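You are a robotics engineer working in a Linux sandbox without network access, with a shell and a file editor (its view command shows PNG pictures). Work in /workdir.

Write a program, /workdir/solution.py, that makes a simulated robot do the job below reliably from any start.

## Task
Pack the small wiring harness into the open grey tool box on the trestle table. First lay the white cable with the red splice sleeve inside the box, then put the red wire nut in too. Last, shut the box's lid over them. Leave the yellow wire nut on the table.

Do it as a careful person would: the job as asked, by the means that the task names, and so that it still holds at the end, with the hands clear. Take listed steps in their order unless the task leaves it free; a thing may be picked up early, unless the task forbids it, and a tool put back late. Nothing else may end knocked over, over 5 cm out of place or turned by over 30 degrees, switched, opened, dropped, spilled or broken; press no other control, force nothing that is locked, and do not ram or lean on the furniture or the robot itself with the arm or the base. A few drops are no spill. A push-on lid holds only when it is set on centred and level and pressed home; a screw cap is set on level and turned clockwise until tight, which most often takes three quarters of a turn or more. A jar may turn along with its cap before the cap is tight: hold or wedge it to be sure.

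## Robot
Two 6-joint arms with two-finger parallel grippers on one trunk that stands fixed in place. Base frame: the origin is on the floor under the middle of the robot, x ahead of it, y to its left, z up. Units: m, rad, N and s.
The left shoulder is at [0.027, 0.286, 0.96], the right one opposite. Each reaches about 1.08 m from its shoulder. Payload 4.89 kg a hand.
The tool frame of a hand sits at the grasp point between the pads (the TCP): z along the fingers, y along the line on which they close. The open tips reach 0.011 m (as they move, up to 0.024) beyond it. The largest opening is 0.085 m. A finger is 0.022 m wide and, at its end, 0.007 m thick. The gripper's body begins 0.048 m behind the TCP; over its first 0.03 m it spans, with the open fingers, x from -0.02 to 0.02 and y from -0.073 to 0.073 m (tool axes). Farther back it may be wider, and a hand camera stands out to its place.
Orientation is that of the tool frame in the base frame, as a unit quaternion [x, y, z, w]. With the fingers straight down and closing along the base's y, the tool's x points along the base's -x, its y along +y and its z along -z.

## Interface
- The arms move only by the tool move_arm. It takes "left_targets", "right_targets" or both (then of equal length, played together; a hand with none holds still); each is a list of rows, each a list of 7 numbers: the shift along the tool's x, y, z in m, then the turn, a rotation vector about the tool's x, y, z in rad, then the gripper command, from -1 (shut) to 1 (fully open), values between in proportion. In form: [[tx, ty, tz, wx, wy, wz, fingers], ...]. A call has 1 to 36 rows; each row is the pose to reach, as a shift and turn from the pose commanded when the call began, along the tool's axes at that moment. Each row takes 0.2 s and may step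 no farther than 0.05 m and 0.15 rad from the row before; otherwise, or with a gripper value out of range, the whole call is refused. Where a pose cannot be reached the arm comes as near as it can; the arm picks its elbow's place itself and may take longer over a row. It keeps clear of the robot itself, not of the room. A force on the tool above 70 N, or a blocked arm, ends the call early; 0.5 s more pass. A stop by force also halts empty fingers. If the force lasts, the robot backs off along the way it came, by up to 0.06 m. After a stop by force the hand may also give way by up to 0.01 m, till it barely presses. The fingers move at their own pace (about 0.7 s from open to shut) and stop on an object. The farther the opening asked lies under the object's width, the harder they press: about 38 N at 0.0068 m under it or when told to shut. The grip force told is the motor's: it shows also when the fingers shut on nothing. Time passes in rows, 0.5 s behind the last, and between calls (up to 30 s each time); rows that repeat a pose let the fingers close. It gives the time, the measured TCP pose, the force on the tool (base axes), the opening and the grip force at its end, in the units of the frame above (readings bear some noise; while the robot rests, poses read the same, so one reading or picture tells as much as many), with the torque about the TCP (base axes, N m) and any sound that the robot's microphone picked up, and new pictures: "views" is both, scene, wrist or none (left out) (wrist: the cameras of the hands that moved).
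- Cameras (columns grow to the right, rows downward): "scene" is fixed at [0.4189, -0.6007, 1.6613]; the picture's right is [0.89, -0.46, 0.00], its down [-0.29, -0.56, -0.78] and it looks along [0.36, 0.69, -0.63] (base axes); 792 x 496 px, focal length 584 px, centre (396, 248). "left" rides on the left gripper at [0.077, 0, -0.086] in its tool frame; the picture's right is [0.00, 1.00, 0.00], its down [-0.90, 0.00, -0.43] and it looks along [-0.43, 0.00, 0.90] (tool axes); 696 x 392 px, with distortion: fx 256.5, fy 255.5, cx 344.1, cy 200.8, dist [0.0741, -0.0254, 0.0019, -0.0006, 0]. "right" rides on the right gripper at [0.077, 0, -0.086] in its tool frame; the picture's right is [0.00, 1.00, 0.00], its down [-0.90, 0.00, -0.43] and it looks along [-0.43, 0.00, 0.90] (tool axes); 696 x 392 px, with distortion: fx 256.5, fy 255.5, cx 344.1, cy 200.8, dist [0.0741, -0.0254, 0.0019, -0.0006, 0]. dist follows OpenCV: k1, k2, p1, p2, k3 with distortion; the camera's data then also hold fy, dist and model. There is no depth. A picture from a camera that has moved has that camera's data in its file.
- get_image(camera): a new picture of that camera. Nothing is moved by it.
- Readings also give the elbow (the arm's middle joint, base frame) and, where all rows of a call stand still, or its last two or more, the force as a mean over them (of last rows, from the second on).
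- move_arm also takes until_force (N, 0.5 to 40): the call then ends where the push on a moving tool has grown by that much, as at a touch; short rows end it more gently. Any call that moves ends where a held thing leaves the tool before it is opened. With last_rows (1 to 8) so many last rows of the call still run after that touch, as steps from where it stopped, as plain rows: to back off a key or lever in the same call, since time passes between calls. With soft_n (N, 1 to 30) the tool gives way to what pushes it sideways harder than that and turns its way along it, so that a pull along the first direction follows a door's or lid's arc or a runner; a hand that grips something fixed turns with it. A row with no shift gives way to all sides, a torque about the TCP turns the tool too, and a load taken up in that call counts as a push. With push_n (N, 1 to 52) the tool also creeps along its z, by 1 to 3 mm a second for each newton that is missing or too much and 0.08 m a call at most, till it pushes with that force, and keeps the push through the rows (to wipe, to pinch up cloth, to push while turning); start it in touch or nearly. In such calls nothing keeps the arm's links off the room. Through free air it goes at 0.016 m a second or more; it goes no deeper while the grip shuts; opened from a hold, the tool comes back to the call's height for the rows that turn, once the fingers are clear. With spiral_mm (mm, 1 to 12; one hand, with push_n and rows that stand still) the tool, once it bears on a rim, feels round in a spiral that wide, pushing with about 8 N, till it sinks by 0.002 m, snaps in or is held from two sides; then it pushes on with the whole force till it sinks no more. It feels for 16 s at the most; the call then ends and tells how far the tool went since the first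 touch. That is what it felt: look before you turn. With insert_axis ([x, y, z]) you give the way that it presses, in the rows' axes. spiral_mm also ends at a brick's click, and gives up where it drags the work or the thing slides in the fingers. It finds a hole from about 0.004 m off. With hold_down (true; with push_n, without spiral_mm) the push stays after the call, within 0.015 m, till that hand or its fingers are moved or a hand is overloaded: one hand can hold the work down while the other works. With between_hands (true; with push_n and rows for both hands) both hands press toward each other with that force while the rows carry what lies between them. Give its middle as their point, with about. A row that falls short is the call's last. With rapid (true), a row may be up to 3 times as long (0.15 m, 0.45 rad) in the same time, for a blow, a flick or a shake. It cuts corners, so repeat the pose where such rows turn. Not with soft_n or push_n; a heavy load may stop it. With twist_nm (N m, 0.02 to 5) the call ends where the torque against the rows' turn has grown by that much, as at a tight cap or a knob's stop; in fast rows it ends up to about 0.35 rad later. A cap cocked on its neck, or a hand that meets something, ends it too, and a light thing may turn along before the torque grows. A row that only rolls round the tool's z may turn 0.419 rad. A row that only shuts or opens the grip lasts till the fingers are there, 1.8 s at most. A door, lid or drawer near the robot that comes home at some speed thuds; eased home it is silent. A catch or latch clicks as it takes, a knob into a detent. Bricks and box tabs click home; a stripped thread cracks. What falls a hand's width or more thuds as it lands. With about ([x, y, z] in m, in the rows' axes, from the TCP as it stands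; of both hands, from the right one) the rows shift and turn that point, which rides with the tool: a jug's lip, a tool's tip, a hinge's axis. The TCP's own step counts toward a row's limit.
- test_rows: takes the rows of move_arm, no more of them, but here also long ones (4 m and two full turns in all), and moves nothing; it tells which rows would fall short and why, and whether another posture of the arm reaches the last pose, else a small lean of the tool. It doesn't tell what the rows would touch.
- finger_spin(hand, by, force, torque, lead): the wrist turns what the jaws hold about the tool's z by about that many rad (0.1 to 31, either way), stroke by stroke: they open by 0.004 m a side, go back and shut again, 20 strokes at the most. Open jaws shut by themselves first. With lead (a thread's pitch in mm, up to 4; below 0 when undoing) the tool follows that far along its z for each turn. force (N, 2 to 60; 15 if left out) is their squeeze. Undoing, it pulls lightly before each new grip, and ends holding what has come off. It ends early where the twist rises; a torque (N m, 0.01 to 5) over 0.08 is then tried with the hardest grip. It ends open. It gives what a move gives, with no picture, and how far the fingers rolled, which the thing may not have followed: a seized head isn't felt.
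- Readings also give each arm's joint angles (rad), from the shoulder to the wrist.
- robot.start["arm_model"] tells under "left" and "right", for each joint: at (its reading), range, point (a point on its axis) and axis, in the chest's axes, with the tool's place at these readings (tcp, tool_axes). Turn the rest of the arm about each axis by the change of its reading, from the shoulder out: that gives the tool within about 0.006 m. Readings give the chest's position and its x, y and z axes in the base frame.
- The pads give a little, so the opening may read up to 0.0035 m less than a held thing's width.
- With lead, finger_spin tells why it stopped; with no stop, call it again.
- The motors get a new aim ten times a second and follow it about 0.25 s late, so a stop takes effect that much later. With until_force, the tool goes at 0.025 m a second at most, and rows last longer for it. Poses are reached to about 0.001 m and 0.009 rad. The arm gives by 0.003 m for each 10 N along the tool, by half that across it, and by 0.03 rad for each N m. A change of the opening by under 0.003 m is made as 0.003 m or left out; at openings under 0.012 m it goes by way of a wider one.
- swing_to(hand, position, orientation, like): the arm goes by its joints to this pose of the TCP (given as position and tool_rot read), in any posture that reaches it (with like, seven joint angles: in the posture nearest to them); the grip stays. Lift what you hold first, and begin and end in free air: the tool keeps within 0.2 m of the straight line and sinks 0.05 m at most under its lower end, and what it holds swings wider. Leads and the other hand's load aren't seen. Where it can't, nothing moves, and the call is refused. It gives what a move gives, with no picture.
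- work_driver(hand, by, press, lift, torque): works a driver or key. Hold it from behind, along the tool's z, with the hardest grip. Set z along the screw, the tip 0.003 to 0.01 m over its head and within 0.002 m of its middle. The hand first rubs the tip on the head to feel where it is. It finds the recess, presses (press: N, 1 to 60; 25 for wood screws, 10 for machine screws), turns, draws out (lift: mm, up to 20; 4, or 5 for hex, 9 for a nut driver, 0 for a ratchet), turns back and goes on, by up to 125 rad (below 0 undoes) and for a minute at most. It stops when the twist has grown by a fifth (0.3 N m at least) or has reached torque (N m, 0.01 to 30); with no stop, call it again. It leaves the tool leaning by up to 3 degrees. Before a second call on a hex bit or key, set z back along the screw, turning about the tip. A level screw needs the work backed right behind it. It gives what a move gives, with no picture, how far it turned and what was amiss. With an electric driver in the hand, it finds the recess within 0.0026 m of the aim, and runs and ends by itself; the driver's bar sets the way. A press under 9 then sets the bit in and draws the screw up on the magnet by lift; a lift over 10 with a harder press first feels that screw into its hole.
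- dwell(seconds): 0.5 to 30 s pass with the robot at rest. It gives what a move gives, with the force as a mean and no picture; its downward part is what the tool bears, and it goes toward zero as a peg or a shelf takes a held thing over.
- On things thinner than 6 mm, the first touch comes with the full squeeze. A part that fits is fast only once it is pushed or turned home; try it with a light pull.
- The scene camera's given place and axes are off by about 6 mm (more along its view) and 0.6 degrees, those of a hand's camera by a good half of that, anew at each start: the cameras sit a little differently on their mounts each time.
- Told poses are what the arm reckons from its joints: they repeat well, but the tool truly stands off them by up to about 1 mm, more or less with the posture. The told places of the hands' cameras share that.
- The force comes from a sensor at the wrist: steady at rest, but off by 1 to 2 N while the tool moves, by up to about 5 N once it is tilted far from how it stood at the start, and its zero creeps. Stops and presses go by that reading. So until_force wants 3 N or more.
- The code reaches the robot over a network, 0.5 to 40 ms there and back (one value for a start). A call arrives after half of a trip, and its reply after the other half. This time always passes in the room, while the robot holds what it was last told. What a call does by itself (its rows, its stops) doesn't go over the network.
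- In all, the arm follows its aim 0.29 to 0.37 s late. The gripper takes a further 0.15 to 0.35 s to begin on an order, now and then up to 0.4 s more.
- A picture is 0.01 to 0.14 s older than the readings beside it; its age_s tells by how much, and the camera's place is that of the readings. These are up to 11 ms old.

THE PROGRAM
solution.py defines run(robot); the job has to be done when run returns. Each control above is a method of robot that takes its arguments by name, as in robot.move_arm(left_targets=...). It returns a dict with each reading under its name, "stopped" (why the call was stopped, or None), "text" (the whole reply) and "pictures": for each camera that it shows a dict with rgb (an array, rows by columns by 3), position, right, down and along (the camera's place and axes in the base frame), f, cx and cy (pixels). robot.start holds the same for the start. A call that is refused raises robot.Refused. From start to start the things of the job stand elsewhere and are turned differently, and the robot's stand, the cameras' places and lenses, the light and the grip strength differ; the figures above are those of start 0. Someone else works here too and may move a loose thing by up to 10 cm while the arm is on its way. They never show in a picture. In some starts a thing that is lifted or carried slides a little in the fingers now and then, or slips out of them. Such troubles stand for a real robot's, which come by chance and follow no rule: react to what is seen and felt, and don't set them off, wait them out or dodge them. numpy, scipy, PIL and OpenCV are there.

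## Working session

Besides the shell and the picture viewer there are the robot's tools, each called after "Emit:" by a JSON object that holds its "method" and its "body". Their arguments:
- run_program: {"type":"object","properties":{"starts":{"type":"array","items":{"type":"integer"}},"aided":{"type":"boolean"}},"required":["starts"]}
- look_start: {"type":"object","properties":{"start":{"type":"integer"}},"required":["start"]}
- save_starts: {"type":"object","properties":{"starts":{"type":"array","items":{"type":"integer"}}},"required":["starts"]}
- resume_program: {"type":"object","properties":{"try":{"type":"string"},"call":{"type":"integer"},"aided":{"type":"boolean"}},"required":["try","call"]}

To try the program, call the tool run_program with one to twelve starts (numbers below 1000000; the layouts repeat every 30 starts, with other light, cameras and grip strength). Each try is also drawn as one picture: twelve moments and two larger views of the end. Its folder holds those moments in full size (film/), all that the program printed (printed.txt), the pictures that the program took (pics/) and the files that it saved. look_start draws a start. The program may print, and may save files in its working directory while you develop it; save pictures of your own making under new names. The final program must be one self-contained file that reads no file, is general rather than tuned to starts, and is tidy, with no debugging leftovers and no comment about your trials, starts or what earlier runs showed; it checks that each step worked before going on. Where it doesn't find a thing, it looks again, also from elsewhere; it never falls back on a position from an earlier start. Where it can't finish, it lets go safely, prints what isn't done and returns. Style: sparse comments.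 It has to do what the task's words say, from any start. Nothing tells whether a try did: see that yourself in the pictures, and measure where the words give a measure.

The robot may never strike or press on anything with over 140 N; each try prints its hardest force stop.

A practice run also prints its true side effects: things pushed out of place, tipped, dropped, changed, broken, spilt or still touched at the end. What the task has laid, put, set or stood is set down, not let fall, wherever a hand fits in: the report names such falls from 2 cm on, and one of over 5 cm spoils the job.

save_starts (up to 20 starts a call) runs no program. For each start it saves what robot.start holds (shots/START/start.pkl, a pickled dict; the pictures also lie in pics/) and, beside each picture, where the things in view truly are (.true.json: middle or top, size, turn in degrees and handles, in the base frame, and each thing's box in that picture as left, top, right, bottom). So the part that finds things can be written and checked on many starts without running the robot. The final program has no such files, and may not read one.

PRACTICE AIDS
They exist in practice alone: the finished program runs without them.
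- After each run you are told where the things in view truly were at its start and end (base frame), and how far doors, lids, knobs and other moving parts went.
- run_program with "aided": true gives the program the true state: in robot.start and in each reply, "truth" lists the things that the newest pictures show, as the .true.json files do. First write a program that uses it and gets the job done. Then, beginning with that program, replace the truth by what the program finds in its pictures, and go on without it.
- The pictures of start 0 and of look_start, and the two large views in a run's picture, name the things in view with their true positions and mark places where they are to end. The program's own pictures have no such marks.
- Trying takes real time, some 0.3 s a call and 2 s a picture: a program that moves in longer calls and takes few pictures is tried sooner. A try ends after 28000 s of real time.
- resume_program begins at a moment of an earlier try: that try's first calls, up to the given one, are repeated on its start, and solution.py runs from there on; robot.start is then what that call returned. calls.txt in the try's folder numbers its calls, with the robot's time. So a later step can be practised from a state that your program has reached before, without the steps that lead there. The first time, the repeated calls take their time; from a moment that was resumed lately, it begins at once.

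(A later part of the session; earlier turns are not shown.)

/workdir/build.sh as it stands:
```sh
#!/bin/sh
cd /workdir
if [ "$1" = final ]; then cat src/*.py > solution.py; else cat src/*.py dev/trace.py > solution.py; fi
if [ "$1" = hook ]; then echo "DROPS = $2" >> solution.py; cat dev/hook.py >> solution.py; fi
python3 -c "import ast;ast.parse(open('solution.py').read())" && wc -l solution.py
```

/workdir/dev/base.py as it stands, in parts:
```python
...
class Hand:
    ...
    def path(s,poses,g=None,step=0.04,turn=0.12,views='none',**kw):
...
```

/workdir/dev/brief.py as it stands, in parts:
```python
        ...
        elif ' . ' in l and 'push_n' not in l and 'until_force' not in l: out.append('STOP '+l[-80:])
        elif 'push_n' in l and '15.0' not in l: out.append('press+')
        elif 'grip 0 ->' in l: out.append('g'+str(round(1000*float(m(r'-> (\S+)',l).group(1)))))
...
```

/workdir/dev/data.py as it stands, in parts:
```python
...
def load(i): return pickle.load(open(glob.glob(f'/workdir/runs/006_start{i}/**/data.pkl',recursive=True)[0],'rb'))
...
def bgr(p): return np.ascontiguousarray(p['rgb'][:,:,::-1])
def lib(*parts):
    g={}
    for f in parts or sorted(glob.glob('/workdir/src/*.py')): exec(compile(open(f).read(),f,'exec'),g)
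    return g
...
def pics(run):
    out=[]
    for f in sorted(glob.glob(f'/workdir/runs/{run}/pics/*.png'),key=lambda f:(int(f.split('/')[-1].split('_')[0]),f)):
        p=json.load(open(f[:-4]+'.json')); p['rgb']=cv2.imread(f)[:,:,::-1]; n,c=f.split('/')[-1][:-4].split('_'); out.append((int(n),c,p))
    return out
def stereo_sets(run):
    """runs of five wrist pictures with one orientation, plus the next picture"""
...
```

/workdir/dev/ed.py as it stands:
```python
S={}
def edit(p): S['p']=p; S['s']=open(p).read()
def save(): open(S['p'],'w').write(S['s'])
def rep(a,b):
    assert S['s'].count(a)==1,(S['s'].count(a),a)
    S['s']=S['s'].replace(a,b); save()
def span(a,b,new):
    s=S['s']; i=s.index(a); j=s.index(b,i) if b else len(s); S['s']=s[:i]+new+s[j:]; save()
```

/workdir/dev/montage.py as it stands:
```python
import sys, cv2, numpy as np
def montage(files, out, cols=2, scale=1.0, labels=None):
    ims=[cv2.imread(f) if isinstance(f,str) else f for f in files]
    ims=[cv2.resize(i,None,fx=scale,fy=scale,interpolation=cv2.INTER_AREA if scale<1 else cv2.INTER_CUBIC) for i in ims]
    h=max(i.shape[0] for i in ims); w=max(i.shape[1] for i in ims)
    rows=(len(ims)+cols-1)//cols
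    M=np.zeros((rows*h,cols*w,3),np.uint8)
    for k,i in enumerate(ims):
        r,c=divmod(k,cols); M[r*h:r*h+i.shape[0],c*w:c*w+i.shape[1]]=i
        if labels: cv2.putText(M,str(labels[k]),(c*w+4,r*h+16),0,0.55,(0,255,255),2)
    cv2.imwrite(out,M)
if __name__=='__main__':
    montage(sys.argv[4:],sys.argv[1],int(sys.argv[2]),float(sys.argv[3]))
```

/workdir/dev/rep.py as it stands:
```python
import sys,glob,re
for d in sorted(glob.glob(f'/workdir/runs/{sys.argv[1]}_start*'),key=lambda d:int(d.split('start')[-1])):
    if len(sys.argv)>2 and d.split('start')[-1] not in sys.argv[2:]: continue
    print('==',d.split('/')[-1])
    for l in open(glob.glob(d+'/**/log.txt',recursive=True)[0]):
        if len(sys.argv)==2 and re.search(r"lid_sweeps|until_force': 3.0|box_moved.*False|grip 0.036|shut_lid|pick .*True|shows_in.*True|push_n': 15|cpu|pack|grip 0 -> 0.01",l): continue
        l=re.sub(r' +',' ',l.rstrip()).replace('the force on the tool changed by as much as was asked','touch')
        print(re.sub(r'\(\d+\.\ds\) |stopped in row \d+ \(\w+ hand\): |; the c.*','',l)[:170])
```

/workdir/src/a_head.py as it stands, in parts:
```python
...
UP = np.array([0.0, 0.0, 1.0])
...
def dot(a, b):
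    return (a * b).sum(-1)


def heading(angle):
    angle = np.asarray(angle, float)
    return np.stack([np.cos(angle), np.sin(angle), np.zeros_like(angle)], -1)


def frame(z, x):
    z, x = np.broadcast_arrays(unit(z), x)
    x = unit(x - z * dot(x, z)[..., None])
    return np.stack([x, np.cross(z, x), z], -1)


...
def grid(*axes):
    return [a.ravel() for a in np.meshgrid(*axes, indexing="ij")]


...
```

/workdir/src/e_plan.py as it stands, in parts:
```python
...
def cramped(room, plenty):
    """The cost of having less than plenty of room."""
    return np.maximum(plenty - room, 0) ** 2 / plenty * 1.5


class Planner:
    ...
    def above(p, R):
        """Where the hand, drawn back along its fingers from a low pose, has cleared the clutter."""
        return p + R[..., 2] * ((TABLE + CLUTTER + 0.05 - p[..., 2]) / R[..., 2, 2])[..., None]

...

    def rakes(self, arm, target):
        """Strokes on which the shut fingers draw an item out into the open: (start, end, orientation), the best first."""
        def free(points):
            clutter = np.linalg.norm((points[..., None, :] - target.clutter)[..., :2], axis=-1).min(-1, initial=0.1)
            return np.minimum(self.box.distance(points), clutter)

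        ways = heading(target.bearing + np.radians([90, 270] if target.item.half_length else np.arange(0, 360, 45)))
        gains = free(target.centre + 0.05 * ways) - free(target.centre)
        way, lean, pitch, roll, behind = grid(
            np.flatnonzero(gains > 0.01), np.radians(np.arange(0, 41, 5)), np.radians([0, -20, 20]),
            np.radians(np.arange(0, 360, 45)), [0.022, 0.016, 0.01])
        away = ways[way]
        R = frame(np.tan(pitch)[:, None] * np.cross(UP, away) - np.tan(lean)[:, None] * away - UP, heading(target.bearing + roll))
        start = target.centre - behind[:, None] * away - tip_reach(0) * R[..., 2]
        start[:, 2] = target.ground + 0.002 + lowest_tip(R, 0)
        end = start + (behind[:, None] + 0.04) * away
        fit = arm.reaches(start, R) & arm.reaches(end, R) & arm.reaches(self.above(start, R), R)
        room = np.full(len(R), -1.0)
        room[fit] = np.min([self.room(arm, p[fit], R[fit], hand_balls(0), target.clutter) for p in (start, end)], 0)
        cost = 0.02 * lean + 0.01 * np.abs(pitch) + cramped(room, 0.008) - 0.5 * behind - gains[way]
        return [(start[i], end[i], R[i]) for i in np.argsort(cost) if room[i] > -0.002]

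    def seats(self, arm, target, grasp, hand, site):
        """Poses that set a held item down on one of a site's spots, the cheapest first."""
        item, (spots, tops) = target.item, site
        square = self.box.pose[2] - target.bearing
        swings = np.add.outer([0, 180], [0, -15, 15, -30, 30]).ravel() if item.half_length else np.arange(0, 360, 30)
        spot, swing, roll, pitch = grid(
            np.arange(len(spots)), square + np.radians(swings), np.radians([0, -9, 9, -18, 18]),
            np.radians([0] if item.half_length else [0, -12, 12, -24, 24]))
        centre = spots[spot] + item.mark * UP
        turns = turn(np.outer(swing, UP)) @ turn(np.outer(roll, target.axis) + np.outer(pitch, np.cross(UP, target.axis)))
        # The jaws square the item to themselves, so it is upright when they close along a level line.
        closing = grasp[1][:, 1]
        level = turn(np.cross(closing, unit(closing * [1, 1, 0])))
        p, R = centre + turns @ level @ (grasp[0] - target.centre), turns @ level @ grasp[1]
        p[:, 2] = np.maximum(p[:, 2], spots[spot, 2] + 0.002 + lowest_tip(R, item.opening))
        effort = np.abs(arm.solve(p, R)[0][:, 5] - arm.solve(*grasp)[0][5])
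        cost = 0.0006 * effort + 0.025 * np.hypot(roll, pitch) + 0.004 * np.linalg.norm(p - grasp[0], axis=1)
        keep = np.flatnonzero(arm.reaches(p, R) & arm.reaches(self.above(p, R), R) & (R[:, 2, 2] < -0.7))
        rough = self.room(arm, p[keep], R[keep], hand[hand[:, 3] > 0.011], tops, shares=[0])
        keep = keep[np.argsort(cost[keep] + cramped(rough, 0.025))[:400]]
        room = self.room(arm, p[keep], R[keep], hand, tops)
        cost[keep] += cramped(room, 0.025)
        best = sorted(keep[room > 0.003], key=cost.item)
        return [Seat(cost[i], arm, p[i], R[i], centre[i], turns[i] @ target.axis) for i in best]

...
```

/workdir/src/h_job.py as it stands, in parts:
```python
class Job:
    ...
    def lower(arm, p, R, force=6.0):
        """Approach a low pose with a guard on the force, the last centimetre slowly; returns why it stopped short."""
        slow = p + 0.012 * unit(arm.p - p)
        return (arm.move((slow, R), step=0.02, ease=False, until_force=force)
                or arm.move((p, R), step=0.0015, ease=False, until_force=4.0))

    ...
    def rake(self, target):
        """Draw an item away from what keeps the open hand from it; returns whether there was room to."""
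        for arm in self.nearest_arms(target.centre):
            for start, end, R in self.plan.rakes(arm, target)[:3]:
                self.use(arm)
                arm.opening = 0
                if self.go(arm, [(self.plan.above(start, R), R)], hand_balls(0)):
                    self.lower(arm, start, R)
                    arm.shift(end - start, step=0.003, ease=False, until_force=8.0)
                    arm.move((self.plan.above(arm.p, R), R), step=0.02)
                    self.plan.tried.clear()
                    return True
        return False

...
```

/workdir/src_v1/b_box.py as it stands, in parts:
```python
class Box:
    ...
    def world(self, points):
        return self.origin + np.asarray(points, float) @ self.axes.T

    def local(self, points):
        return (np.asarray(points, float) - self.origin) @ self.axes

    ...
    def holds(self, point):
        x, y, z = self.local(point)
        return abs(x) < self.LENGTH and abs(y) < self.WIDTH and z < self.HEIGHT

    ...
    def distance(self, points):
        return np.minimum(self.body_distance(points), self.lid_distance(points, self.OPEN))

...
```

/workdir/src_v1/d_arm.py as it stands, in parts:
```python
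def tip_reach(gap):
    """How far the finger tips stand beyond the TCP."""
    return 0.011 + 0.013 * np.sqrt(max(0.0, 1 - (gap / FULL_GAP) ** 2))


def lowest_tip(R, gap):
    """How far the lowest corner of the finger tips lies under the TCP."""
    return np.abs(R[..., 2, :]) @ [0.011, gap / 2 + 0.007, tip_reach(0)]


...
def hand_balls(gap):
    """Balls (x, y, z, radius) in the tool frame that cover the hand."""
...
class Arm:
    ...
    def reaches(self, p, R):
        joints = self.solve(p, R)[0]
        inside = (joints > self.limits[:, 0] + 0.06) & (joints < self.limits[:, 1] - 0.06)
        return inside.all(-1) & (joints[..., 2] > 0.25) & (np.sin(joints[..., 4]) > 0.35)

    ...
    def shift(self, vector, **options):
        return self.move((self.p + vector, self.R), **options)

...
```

```bash
cd /workdir; python3 dev/rep.py 018 157 | grep -v "shows_in\|look_at\|pick F\|0.036 ->\|none" | cut -c1-190 | sed -n '9,24p';  python3 dev/rep.py 018 153 | grep "measure\|rakes\| \. " | cut -c1-170 | sed -n '3,24p'; python3 - <<'E'
import sys; sys.path.insert(0,'dev')
from data import *
P=[q for q in pics('018_start157') if q[1]!='scene']
S=stereo_sets('018_start157')
montage([bgr(q[2]) for q in (S[1][0],S[1][5],S[2][0],S[2][5])],'view/a.png',2,1)
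E
```

```text
[ 78.8] grip 0 -> 0.0 [0.703 0.0701 0.9735]
[ 78.8] HOOK[-0.22 0.01]->[-0.226 0.013 0.006]y88t90
[ 96.9] measure the cable [0.7042 0.0795 0.7825] r 1.00 yaw 178 ground 0.775 miss 0.6 pts 1686 ERR [1.2 2.5 1.5]
[ 96.9] rakes left 115 [0.7043 0.0832 0.8038] [0.7061 0.1332 0.8038] z [-0.02 -0.57 -0.82] y [ 0.66 0.61 -0.44]
[ 116.0] . left {'until_force': 4.0} [0.705 0.0875 0.8108] F [0.6 0.6 0.4] gap 0.0 touch
[ 123.5] rake True
[ 140.4] measure the cable [0.7042 0.0773 0.7829] r 1.00 yaw 177 ground 0.775 miss 0.6 pts 2334 ERR [0.2 1.3 1.9]
[ 140.4] rakes left 29 [0.7117 0.0765 0.8018] [0.7147 0.1264 0.8018] z [-0.34 -0.38 -0.86] y [ 0.64 0.57 -0.51]
[ 163.5] . left {'until_force': 4.0} [0.7143 0.0792 0.81 ] F [0.8 0.6 0.8] gap 0.0 touch
[ 170.9] rake True
[ 187.4] measure the cable [0.7037 0.0769 0.7828] r 1.00 yaw 177 ground 0.775 miss 0.6 pts 2532 ERR [0.7 1.9 1.8]
[ 187.4] rakes left 127 [0.7037 0.077 0.8034] [0.7065 0.1269 0.8034] z [-0.02 -0.42 -0.91] y [ 1. -0.06 0. ]
[ 212.4] . left {'until_force': 4.0} [0.7032 0.0811 0.8122] F [0.2 1.1 0.8] gap 0.0 touch
[ 219.7] rake True
[ 236.6] measure the cable [0.7039 0.0758 0.7827] r 1.00 yaw 177 ground 0.775 miss 0.4 pts 2676 ERR [0.9 1.8 1.7]
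[ 236.6] rakes left 68 [0.7114 0.075 0.8018] [0.7141 0.1249 0.8018] z [-0.33 -0.38 -0.86] y [ 0.64 0.58 -0.51]
[ 135.5] measure the cable [0.7604 0.0261 0.7837] r 1.00 yaw 172 ground 0.775 miss 0.7 pts 1014 ERR [0.4 2.1 2.7]
[ 135.5] rakes left 72 [0.7609 0.0298 0.8038] [0.7679 0.0793 0.8038] z [-0.08 -0.57 -0.82] y [-0.54 0.72 -0.44]
[ 151.8] . left {'until_force': 4.0} [0.7618 0.0344 0.8109] F [-1.3 -0.3 2.2] gap 0.0 touch
[ 175.8] measure the cable [0.7605 0.0245 0.7837] r 1.00 yaw 172 ground 0.775 miss 0.6 pts 2100 ERR [0.5 2.5 2.7]
[ 175.8] rakes left 85 [0.761 0.0282 0.8038] [0.7682 0.0777 0.8038] z [-0.08 -0.57 -0.82] y [ 0.54 -0.72 0.44]
[ 193.2] . left {'until_force': 4.0} [0.7622 0.0328 0.8107] F [-1.6 -0.5 1.4] gap 0.0 touch
[ 221.2] measure the cable [0.7605 0.0227 0.7836] r 1.00 yaw 171 ground 0.775 miss 0.8 pts 2106 ERR [0.5 2.7 2.6]
[ 221.2] rakes left 52 [0.7613 0.028 0.7999] [0.7687 0.0775 0.7999] z [-0.1 -0.64 -0.77] y [ 0.11 0.76 -0.64]
[ 239.5] . left {'until_force': 4.0} [0.7634 0.0337 0.8079] F [-1.5 -0.5 2.2] gap 0.0 touch
[ 266.5] measure the cable [0.7603 0.021 0.7838] r 1.00 yaw 172 ground 0.775 miss 0.8 pts 2385 ERR [0.3 3. 2.8]
[ 266.5] rakes left 45 [0.7611 0.0264 0.7999] [0.768 0.0759 0.7999] z [-0.09 -0.64 -0.77] y [ 0.11 0.76 -0.64]
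[ 284.6] . left {'until_force': 4.0} [0.7615 0.0325 0.8079] F [-0.6 -0.7 4.1] gap 0.0 touch
[ 311.5] measure the cable [0.7606 0.0196 0.7839] r 1.00 yaw 172 ground 0.775 miss 1.0 pts 2118 ERR [0.6 2.6 2.9]
[ 311.5] rakes left 44 [0.7614 0.0249 0.7999] [0.7686 0.0744 0.7999] z [-0.09 -0.64 -0.77] y [ 0.11 0.76 -0.64]
[ 328.5] . left {'until_force': 4.0} [0.7621 0.0314 0.8078] F [-2.4 -1. 2.6] gap 0.0 touch
[ 355.6] measure the cable [0.7601 0.0183 0.7843] r 1.00 yaw 172 ground 0.775 miss 1.8 pts 2079 ERR [0.1 2.3 3.3]
[ 355.6] rakes left 38 [0.7609 0.0236 0.7999] [0.768 0.0731 0.7999] z [-0.09 -0.64 -0.77] y [ 0.11 0.76 -0.64]
[ 372.1] . left {'until_force': 4.0} [0.7617 0.03 0.8077] F [-1.7 -0.5 2.9] gap 0.0 touch
[ 399.1] measure the cable [0.7596 0.0173 0.8001] r 1.00 yaw 171 ground 0.793 miss 2.8 pts 1830 ERR [-0.4 3.3 19.1]
[ 399.1] rakes left 30 [0.7605 0.0227 0.818 ] [0.7682 0.0721 0.818 ] z [-0.1 -0.64 -0.77] y [ 0.12 0.76 -0.64]
[ 442.2] measure the cable [0.7601 0.0172 0.7846] r 1.00 yaw 172 ground 0.775 miss 2.4 pts 1722 ERR [0.1 3.2 3.6]
[ 442.2] rakes left 28 [0.7608 0.0225 0.7999] [0.7676 0.0721 0.7999] z [-0.09 -0.64 -0.77] y [ 0.1 0.76 -0.64]
```

View /workdir/view/a.png

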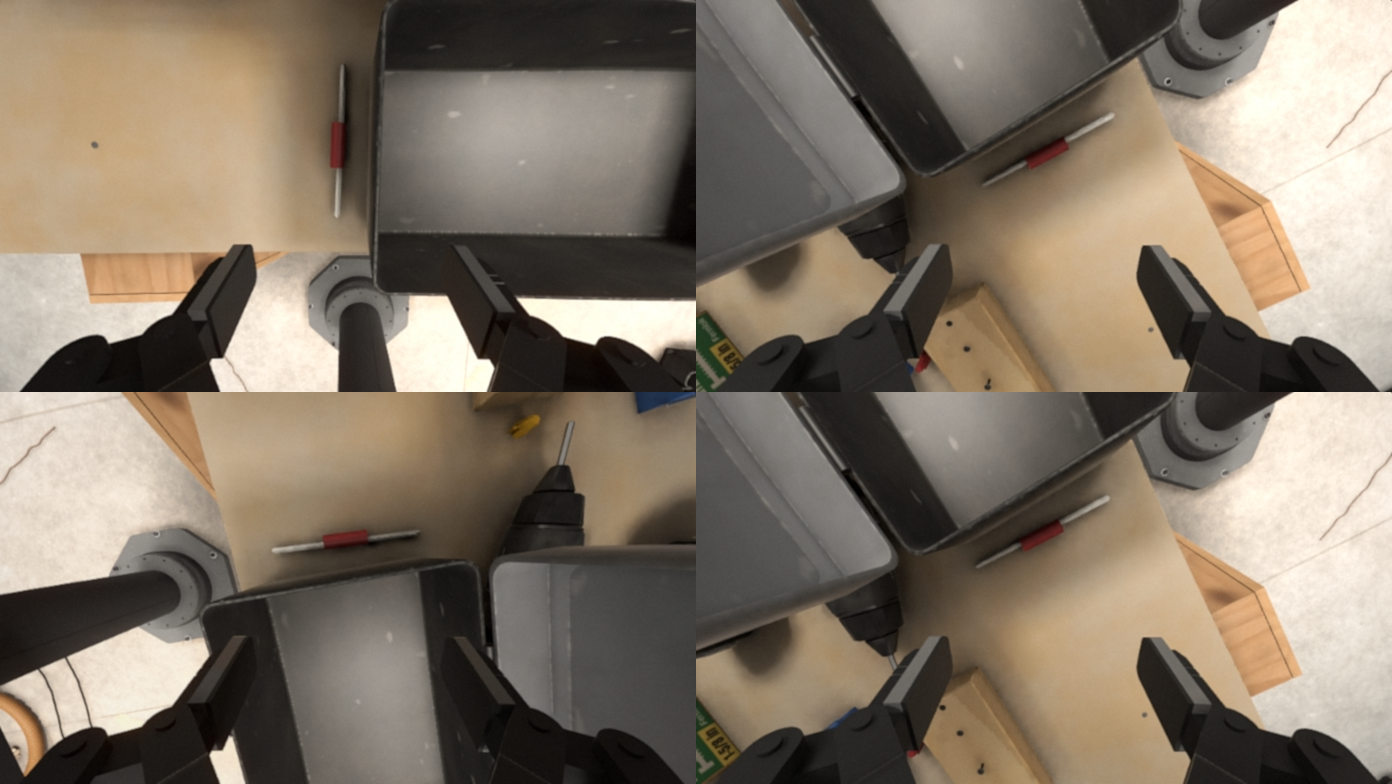

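```bash
cd /workdir; python3 - <<'E'
import sys; sys.path.insert(0,'dev')
from ed import *
edit('src/e_plan.py')
span('    def rakes(self, arm','    def seats(self, arm','''    def rakes(self, arm, target):
        """Strokes on which the shut fingers draw an item out into the open: (start, end, orientation), the best first."""
        clutter = target.clutter[self.box.distance(target.clutter) > 0.015]

        def free(points):
            level = np.linalg.norm((points[..., None, :] - clutter)[..., :2], axis=-1)
            return np.minimum(self.box.distance(points), level.min(-1, initial=0.1))

        ways = heading(target.bearing + np.radians([90, 270] if target.item.half_length else np.arange(0, 360, 45)))
        gains = free(target.centre + 0.05 * ways) - free(target.centre)
        way, lean, pitch, roll, behind = grid(
            np.flatnonzero(gains > 0.01), np.radians(np.arange(0, 46, 5)), np.radians([0, -20, 20]),
            np.radians(np.arange(0, 360, 45)), [0.022, 0.018, 0.014, 0.0])
        away = ways[way]
        fingers = np.tan(pitch)[:, None] * np.cross(UP, away) - np.tan(lean)[:, None] * away - UP
        R = frame(fingers, heading(target.bearing + roll))
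        start = target.centre - behind[:, None] * away - tip_reach(0) * R[..., 2]
        start[:, 2] = target.ground + 0.002 + lowest_tip(R, 0)
        end = start + (behind[:, None] + 0.04) * away
        fit = arm.reaches(start, R) & arm.reaches(end, R) & arm.reaches(self.above(start, R), R)
        room = np.full(len(R), -1.0)
        room[fit] = np.min([self.room(arm, p[fit], R[fit], hand_balls(0), clutter) for p in (start, end)], 0)
        # The tips should come down beyond the item; failing that, they drag it by its top.
        overlap = np.maximum(0.014 + 0.008 * np.abs(dot(R[..., 0], away)) + 0.004 * lean - behind, 0)
        cost = 0.02 * lean + 0.01 * np.abs(pitch) + cramped(room, 0.006) + 3 * np.minimum(overlap, 0.008) - gains[way]
        return [(start[i], end[i], R[i]) for i in np.argsort(cost) if room[i] > -0.003]

''')
edit('src/h_job.py')
rep("arm.shift(end - start, step=0.003, ease=False, until_force=8.0)","arm.shift(end - start, step=0.002, ease=False, push_n=3.0)")
edit('dev/brief.py')
rep("elif 'push_n' in l and '15.0' not in l","elif 'push_n' in l and '15.0}' not in l and '3.0}' not in l")
E
./build.sh hook "[[((.21,.22),(-.02,.02),(85,95)), ((.205,.21),(-.02,.02),(85,95))], [((.1,.18),(.0,.06),(0,180))]]"
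```

```text
1325 solution.py
```

Emit:
{"method": "run_program", "body": {"starts": [157,153], "aided": true}}

```text
start 157: the program ran to its end; ended at 656 s after 258 calls; force stops 0; side effects: splice red was dropped, not set down; sleeved cable splice was let fall 17 cm into its place; picture: runs/019_start157/film.png
truly, at the start (base frame, m): sleeved cable splice middle [0.686, 0.339, 0.78], turned 125.0 degrees; tool box middle [0.69, -0.15, 0.836], turned -90.0 degrees; wire nut middle [0.977, 0.232, 0.788], turned 70.0 degrees; tool box lid middle [0.865, -0.15, 0.992], turned to 105.0 degrees (shut 0.0, open 105.0)
truly, at the end (base frame, m): sleeved cable splice middle [0.698, 0.053, 0.78], turned 0.0 degrees; tool box middle [0.69, -0.15, 0.837], turned -90.0 degrees; wire nut middle [0.977, 0.232, 0.788], turned 70.0 degrees; tool box lid middle [0.865, -0.15, 0.992], turned to 105.0 degrees (shut 0.0, open 105.0)
truly, parts that move: tool box lid turns from 0 (shut) to 105 (open) degrees: 105 at the start, 105 to 105 on the way, 105 at the end; screw gun chuck turns from 0 (shut) to 360 (open) degrees: -0 at the start, -0 to -0 on the way, -0 at the end; screw gun direction switch slides from 0 (shut) to 8 (open) mm: 0 at the start, 0 to 0 on the way, 0 at the end; third cleat screw slides from 0 (shut) to 16 (open) mm: -0 at the start, -0 to -0 on the way, -0 at the end; screw gun trigger slides from 0 (shut) to 8 (open) mm: -0 at the start, -0 to -0 on the way, -0 at the end; second cleat screw slides from 0 (shut) to 10 (open) mm: 0 at the start, 0 to 0 on the way, 0 at the end; pack five release button turns from 0 (shut) to 12 (open) degrees: -0 at the start, -0 to -0 on the way, -0 at the end; first cleat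 screw slides from 0 (shut) to 10 (open) mm: 0 at the start, 0 to 0 on the way, 0 at the end
Not done: lay the cable in the box, put the red wire nut in, shut the lid (the cable could not be picked up)

start 153: the program ran to its end; ended at 650 s after 272 calls; force stops 0; side effects: none; picture: runs/019_start153/film.png
truly, at the start (base frame, m): sleeved cable splice middle [0.758, 0.26, 0.78], turned 152.0 degrees; tool box middle [0.74, -0.2, 0.836], turned -90.0 degrees; wire nut middle [0.884, 0.238, 0.788], turned -138.0 degrees; tool box lid middle [0.915, -0.2, 0.992], turned to 105.0 degrees (shut 0.0, open 105.0)
truly, at the end (base frame, m): sleeved cable splice middle [0.742, -0.123, 0.784], turned -117.0 degrees; tool box middle [0.741, -0.2, 0.836], turned -90.0 degrees; wire nut middle [0.736, -0.27, 0.786], turned 176.0 degrees; tool box lid middle [0.74, -0.2, 0.942], turned to -0.0 degrees (shut 0.0, open 105.0)
truly, parts that move: tool box lid turns from 0 (shut) to 105 (open) degrees: 105 at the start, -0 to 105 on the way, -0 at the end; screw gun chuck turns from 0 (shut) to 360 (open) degrees: -0 at the start, -0 to -0 on the way, -0 at the end; screw gun direction switch slides from 0 (shut) to 8 (open) mm: 0 at the start, 0 to 0 on the way, 0 at the end; screw gun trigger slides from 0 (shut) to 8 (open) mm: -0 at the start, -0 to -0 on the way, -0 at the end; third cleat screw slides from 0 (shut) to 16 (open) mm: -0 at the start, -0 to -0 on the way, -0 at the end; pack five release button turns from 0 (shut) to 12 (open) degrees: -0 at the start, -0 to -0 on the way, -0 at the end; second cleat screw slides from 0 (shut) to 10 (open) mm: 0 at the start, 0 to 0 on the way, 0 at the end; first cleat screw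 slides from 0 (shut) to 10 (open) mm: 0 at the start, 0 to 0 on the way, 0 at the end
```

```bash
cd /workdir; python3 dev/brief.py 019; python3 dev/rep.py 019 | grep "rakes\|push_n': 3" | cut -c1-170 | head -30
```

```text
019_start153 box[2, 2] L C l2 GONE@64 L L C l2 g12 thud g0 HOOK[-0.22 0. ]->[-0.228 0.003 0.005]y-71t0 L C l- r- TOUCH4@157 RAKE L L C l2 g12 g0 HOOK[-0.21 -0. ]->[-0.251 -0.035 0.005]y-89t0 L L C l- r- RAKE L L C l1 g12 set | L N l11 g15 thud g0 HOOK[-0.12 0.03]->[-0.126 0.078 0.011]y-88t98 L L N0.779 l40 r40 TOUCH4@420 RAKE L N0.779 l36 r34 TOUCH4@463 RAKE L N0.779 l39 r34 TOUCH4@520 RAKE L N0.779 l12 g16 set | click shut 
019_start157 box[0, 1] L C l2 g12 thud g0 HOOK[-0.22 0. ]->[-0.218 0. 0.005]y-86t0 L C l- r- TOUCH4@117 RAKE L C l- r- TOUCH4@160 RAKE L C l- r- TOUCH4@203 RAKE L C l- r- TOUCH4@246 RAKE L C l- r- TOUCH4@289 RAKE L C l- r- TOUCH4@331 RAKE L C l- r- TOUCH4@374 RAKE L C l- r- TOUCH4@418 RAKE L C l- r- TOUCH4@462 RAKE L C l- r- TOUCH4@507 RAKE L C l- r- TOUCH4@552 RAKE L C l- r- TOUCH4@597 RAKE L C l- r- TOUCH4@643 RAKE Not done: lay the cable in the box, put the red wire nut in, shut the lid (the cable could not be picked up)
[ 135.4] rakes left 341 [0.7494 0.0266 0.8007] [0.7313 0.0817 0.8007] z [ 0.18 -0.55 -0.82] y [ 0.26 -0.78 0.57]
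[ 163.7] . left {'push_n': 3.0} [0.7323 0.0804 0.8052] F [-0.6 -4.2 11.7] gap 0.0 None []
[ 236.1] rakes left 581 [0.7098 0.0401 0.8039] [0.7105 0.1021 0.8039] z [-0. -0.34 -0.94] y [ 0.68 -0.69 0.25]
[ 261.1] . left {'push_n': 3.0} [0.7114 0.099 0.8005] F [-1.9 -4.8 7. ] gap 0.0 None []
[ 398.6] rakes left 3 [ 0.819 -0.0661 0.8079] [ 0.7892 -0.1159 0.8079] z [ 0.53 0.33 -0.79] y [ 0.81 -0.48 0.34]
[ 426.7] . left {'push_n': 3.0} [ 0.7968 -0.1102 0.8044] F [2.6 6. 9.8] gap 0.0 None []
[ 446.6] rakes left 15 [ 0.8203 -0.0802 0.8074] [ 0.803 -0.1398 0.8074] z [ 0.4 0.22 -0.89] y [-0.48 0.88 0. ]
[ 470.5] . left {'push_n': 3.0} [ 0.8049 -0.1384 0.8082] F [0.3 3.3 3.8] gap 0.0 None []
[ 494.9] rakes left 20 [ 0.8139 -0.1455 0.8057] [ 0.794 -0.1802 0.8057] z [ 0.52 0.34 -0.79] y [-0.77 -0.21 -0.6 ]
[ 525.3] . left {'push_n': 3.0} [ 0.8007 -0.1745 0.8016] F [1.5 5.6 8.2] gap 0.0 None []
[ 97.5] rakes left 129 [0.6935 0.0816 0.804 ] [0.6918 0.1216 0.804 ] z [ 0.02 -0.5 -0.87] y [ 0.68 -0.63 0.38]
[ 121.9] . left {'push_n': 3.0} [0.6925 0.1144 0.8005] F [ 1.3 -5.6 9. ] gap 0.0 None []
[ 143.3] rakes left 127 [0.6939 0.079 0.8034] [0.6917 0.1189 0.8034] z [ 0.02 -0.42 -0.91] y [1. 0.05 0. ]
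[ 165.5] . left {'push_n': 3.0} [0.6925 0.1148 0.801 ] F [-0.3 -3.8 6. ] gap 0.0 None []
[ 185.6] rakes left 100 [0.6943 0.0773 0.8034] [0.6923 0.1173 0.8034] z [ 0.02 -0.42 -0.91] y [1. 0.05 0. ]
[ 208.7] . left {'push_n': 3.0} [0.6929 0.1137 0.8009] F [ 1. -3.5 6.4] gap 0.0 None []
[ 228.8] rakes left 97 [0.6949 0.0761 0.8034] [0.6935 0.116 0.8034] z [ 0.01 -0.42 -0.91] y [1. 0.04 0. ]
[ 251.1] . left {'push_n': 3.0} [0.6945 0.1118 0.8011] F [ 0.4 -4.4 7.7] gap 0.0 None []
[ 271.2] rakes left 99 [0.6951 0.0757 0.8034] [0.6933 0.1157 0.8034] z [ 0.02 -0.42 -0.91] y [ 1. 0.05 -0. ]
[ 294.1] . left {'push_n': 3.0} [0.6939 0.111 0.801 ] F [-0.2 -5.1 8.8] gap 0.0 None []
[ 314.2] rakes left 92 [0.6955 0.0746 0.8034] [0.6937 0.1145 0.8034] z [ 0.02 -0.42 -0.91] y [1. 0.05 0. ]
[ 336.7] . left {'push_n': 3.0} [0.6945 0.1106 0.8011] F [ 0.4 -4.3 7.3] gap 0.0 None []
[ 356.7] rakes left 86 [0.696 0.0763 0.7999] [0.6948 0.1162 0.7999] z [ 0.02 -0.64 -0.77] y [-0.02 0.77 -0.64]
[ 379.1] . left {'push_n': 3.0} [0.695 0.1059 0.7958] F [ 1.2 -7.2 12. ] gap 0.0 None []
[ 401.2] rakes left 76 [0.6963 0.0739 0.7999] [0.6953 0.1138 0.7999] z [ 0.02 -0.64 -0.77] y [-0.02 0.77 -0.64]
[ 423.4] . left {'push_n': 3.0} [0.6966 0.1046 0.7957] F [-0.7 -7.5 12.5] gap 0.0 None []
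[ 445.4] rakes left 18 [0.6971 0.0704 0.7999] [0.6961 0.1104 0.7999] z [ 0.02 -0.64 -0.77] y [-0.02 0.77 -0.64]
[ 467.4] . left {'push_n': 3.0} [0.6964 0.1008 0.7958] F [-1.1 -6.3 12.1] gap 0.0 None []
[ 486.4] rakes left 2 [0.6975 0.0697 0.7989] [0.698 0.1097 0.7989] z [-0.01 -0.71 -0.71] y [ 0.01 0.71 -0.71]
[ 512.4] . left {'push_n': 3.0} [0.6983 0.0985 0.7948] F [ 2. -7.9 13.8] gap 0.0 None []
```

```bash
cd /workdir; python3 - <<'E'
import sys; sys.path.insert(0,'dev')
from ed import *
edit('src/e_plan.py')
span('        way, lean, pitch, roll, behind = grid(','    def seats(self, arm','''        way, lean, pitch, roll, behind, along = grid(
            np.flatnonzero(gains > 0.01), np.radians([0, 15, 25, 35, 45]), np.radians([0, -20, 20]),
            np.radians(np.arange(0, 360, 45)), [0.022, 0.016, 0.011], [0, -0.07, 0.07] if long else [0])
        away = ways[way]
        fingers = np.tan(pitch)[:, None] * np.cross(UP, away) - np.tan(lean)[:, None] * away - UP
        R = frame(fingers, heading(target.bearing + roll))
        start = target.centre + np.outer(along, target.axis) - behind[:, None] * away - tip_reach(0) * R[..., 2]
        start[:, 2] = target.ground + 0.002 + lowest_tip(R, 0)
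        end = start + (behind[:, None] + 0.04) * away
        hook = behind - 0.011 * np.abs(dot(R[..., 0], away)) - 0.007 * np.abs(dot(R[..., 1], away))
        fit = (hook > 0.003) & arm.reaches(start, R) & arm.reaches(end, R) & arm.reaches(self.above(start, R), R)
        room = np.full(len(R), -1.0)
        room[fit] = np.min([self.room(arm, p[fit], R[fit], hand_balls(0), clutter) for p in (start, end)], 0)
        cost = (0.015 * lean + 0.01 * np.abs(pitch) + 0.1 * np.abs(along) - gains[way]
                + cramped(room, 0.005) + cramped(hook, 0.012))
        return [(start[i], end[i], R[i]) for i in np.argsort(cost) if room[i] > -0.008]

''')
rep('''        ways = heading(target.bearing + np.radians([90, 270] if target.item.half_length else np.arange(0, 360, 45)))
''','''        long = target.item.half_length > 0
        ways = heading(target.bearing + np.radians([90, 270] if long else np.arange(0, 360, 45)))
''')
edit('src/h_job.py')
rep('''                    self.lower(arm, start, R)
                    arm.shift(end - start, step=0.002, ease=False, push_n=3.0)
''','''                    self.lower(arm, start + 0.018 * UP, R)
                    arm.shift((start[2] - arm.p[2]) * UP, step=0.0015, ease=False, until_force=6.0)
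                    arm.shift(end - start, step=0.003, ease=False, until_force=8.0)
''')
E
./build.sh hook "[[((.21,.22),(-.02,.02),(85,95)), ((.205,.215),(-.02,.02),(85,95))], []]"; cat > dev/t_rake.py <<'E'
from data import *
import time
g=lib(); np.set_printoptions(precision=3,suppress=True,linewidth=220)
class Rb: start=pickle.load(open('/workdir/shots/7/start.pkl','rb'))
arm=g['Arm'](Rb,'left'); pl=g['Planner'](); pl.box=box=g['Box'](0.69,-0.15,-np.pi/2)
class T: pass
for item in (g['Cable'],g['Nut']):
  for x,y,a in ((-.206,0,90),(-.21,0,87),(-.218,0,86),(-.226,0.01,88),(-.25,0,80),(-.16,0,90),(-.185,0,90),(-.1,.075,0),(-.18,.08,0)):
    t=T(); t.item=item; t.centre=box.world([x,y,0.007]); t.bearing=box.pose[2]+np.radians(a); t.axis=g['heading'](t.bearing); t.ground=.775+0.004*box.holds(t.centre); t.clutter=np.zeros((0,3))
    t0=time.time(); r=pl.rakes(arm,t)
    print(x,y,a,len(r),round(time.time()-t0,1),*((box.local(r[0][0]+0.024*r[0][2][:,2]),r[0][2][:,2]@box.axes,r[0][2][:,1]@box.axes) if r else ()))
E
cd dev; python3 t_rake.py
```

```text
1327 solution.py
-0.206 0 90 94 0.5 [-0.19  0.    0.01] [ 0.707 -0.    -0.707] [0. 1. 0.]
-0.21 0 87 169 0.5 [-0.203 -0.07   0.007] [ 0.706 -0.037 -0.707] [-0.706  0.037 -0.707]
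-0.218 0 86 281 0.3 [-0.207 -0.001  0.007] [ 0.705 -0.049 -0.707] [-0.705  0.049 -0.707]
-0.226 0.01 88 372 0.3 [-0.21   0.009  0.006] [ 0.573 -0.02  -0.819] [-0.819  0.029 -0.574]
-0.25 0 80 460 0.5 [-0.228 -0.004  0.005] [ 0.255 -0.045 -0.966] [-0.564  0.805 -0.186]
-0.16 0 90 35 0.2 [-0.182  0.     0.011] [-0.423  0.    -0.906] [0. 1. 0.]
-0.185 0 90 0 0.6
-0.1 0.075 0 0 0.4
-0.18 0.08 0 28 0.1 [-0.25   0.058  0.01 ] [ 0.342 -0.    -0.94 ] [0. 1. 0.]
-0.206 0 90 97 0.6 [-0.19  0.    0.01] [ 0.707 -0.    -0.707] [0. 1. 0.]
-0.21 0 87 149 0.5 [-0.199 -0.001  0.007] [ 0.706 -0.037 -0.707] [-0.706  0.037 -0.707]
-0.218 0 86 232 0.3 [-0.207 -0.001  0.007] [ 0.705 -0.049 -0.707] [-0.705  0.049 -0.707]
-0.226 0.01 88 303 0.3 [-0.21   0.009  0.006] [ 0.573 -0.02  -0.819] [-0.819  0.029 -0.574]
-0.25 0 80 450 0.5 [-0.228 -0.004  0.005] [ 0.255 -0.045 -0.966] [-0.564  0.805 -0.186]
-0.16 0 90 21 0.3 [-0.182  0.     0.011] [-0.423  0.    -0.906] [0. 1. 0.]
-0.185 0 90 4 0.8 [-0.196  0.011  0.011] [-0.407 -0.062 -0.911] [-0.    -0.998  0.068]
-0.1 0.075 0 21 0.3 [-0.111  0.086  0.013] [-0.062  0.505 -0.861] [0.664 0.664 0.342]
-0.18 0.08 0 2 0.4 [-0.188  0.088  0.014] [-0.5    0.5   -0.707] [0.707 0.707 0.   ]
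```

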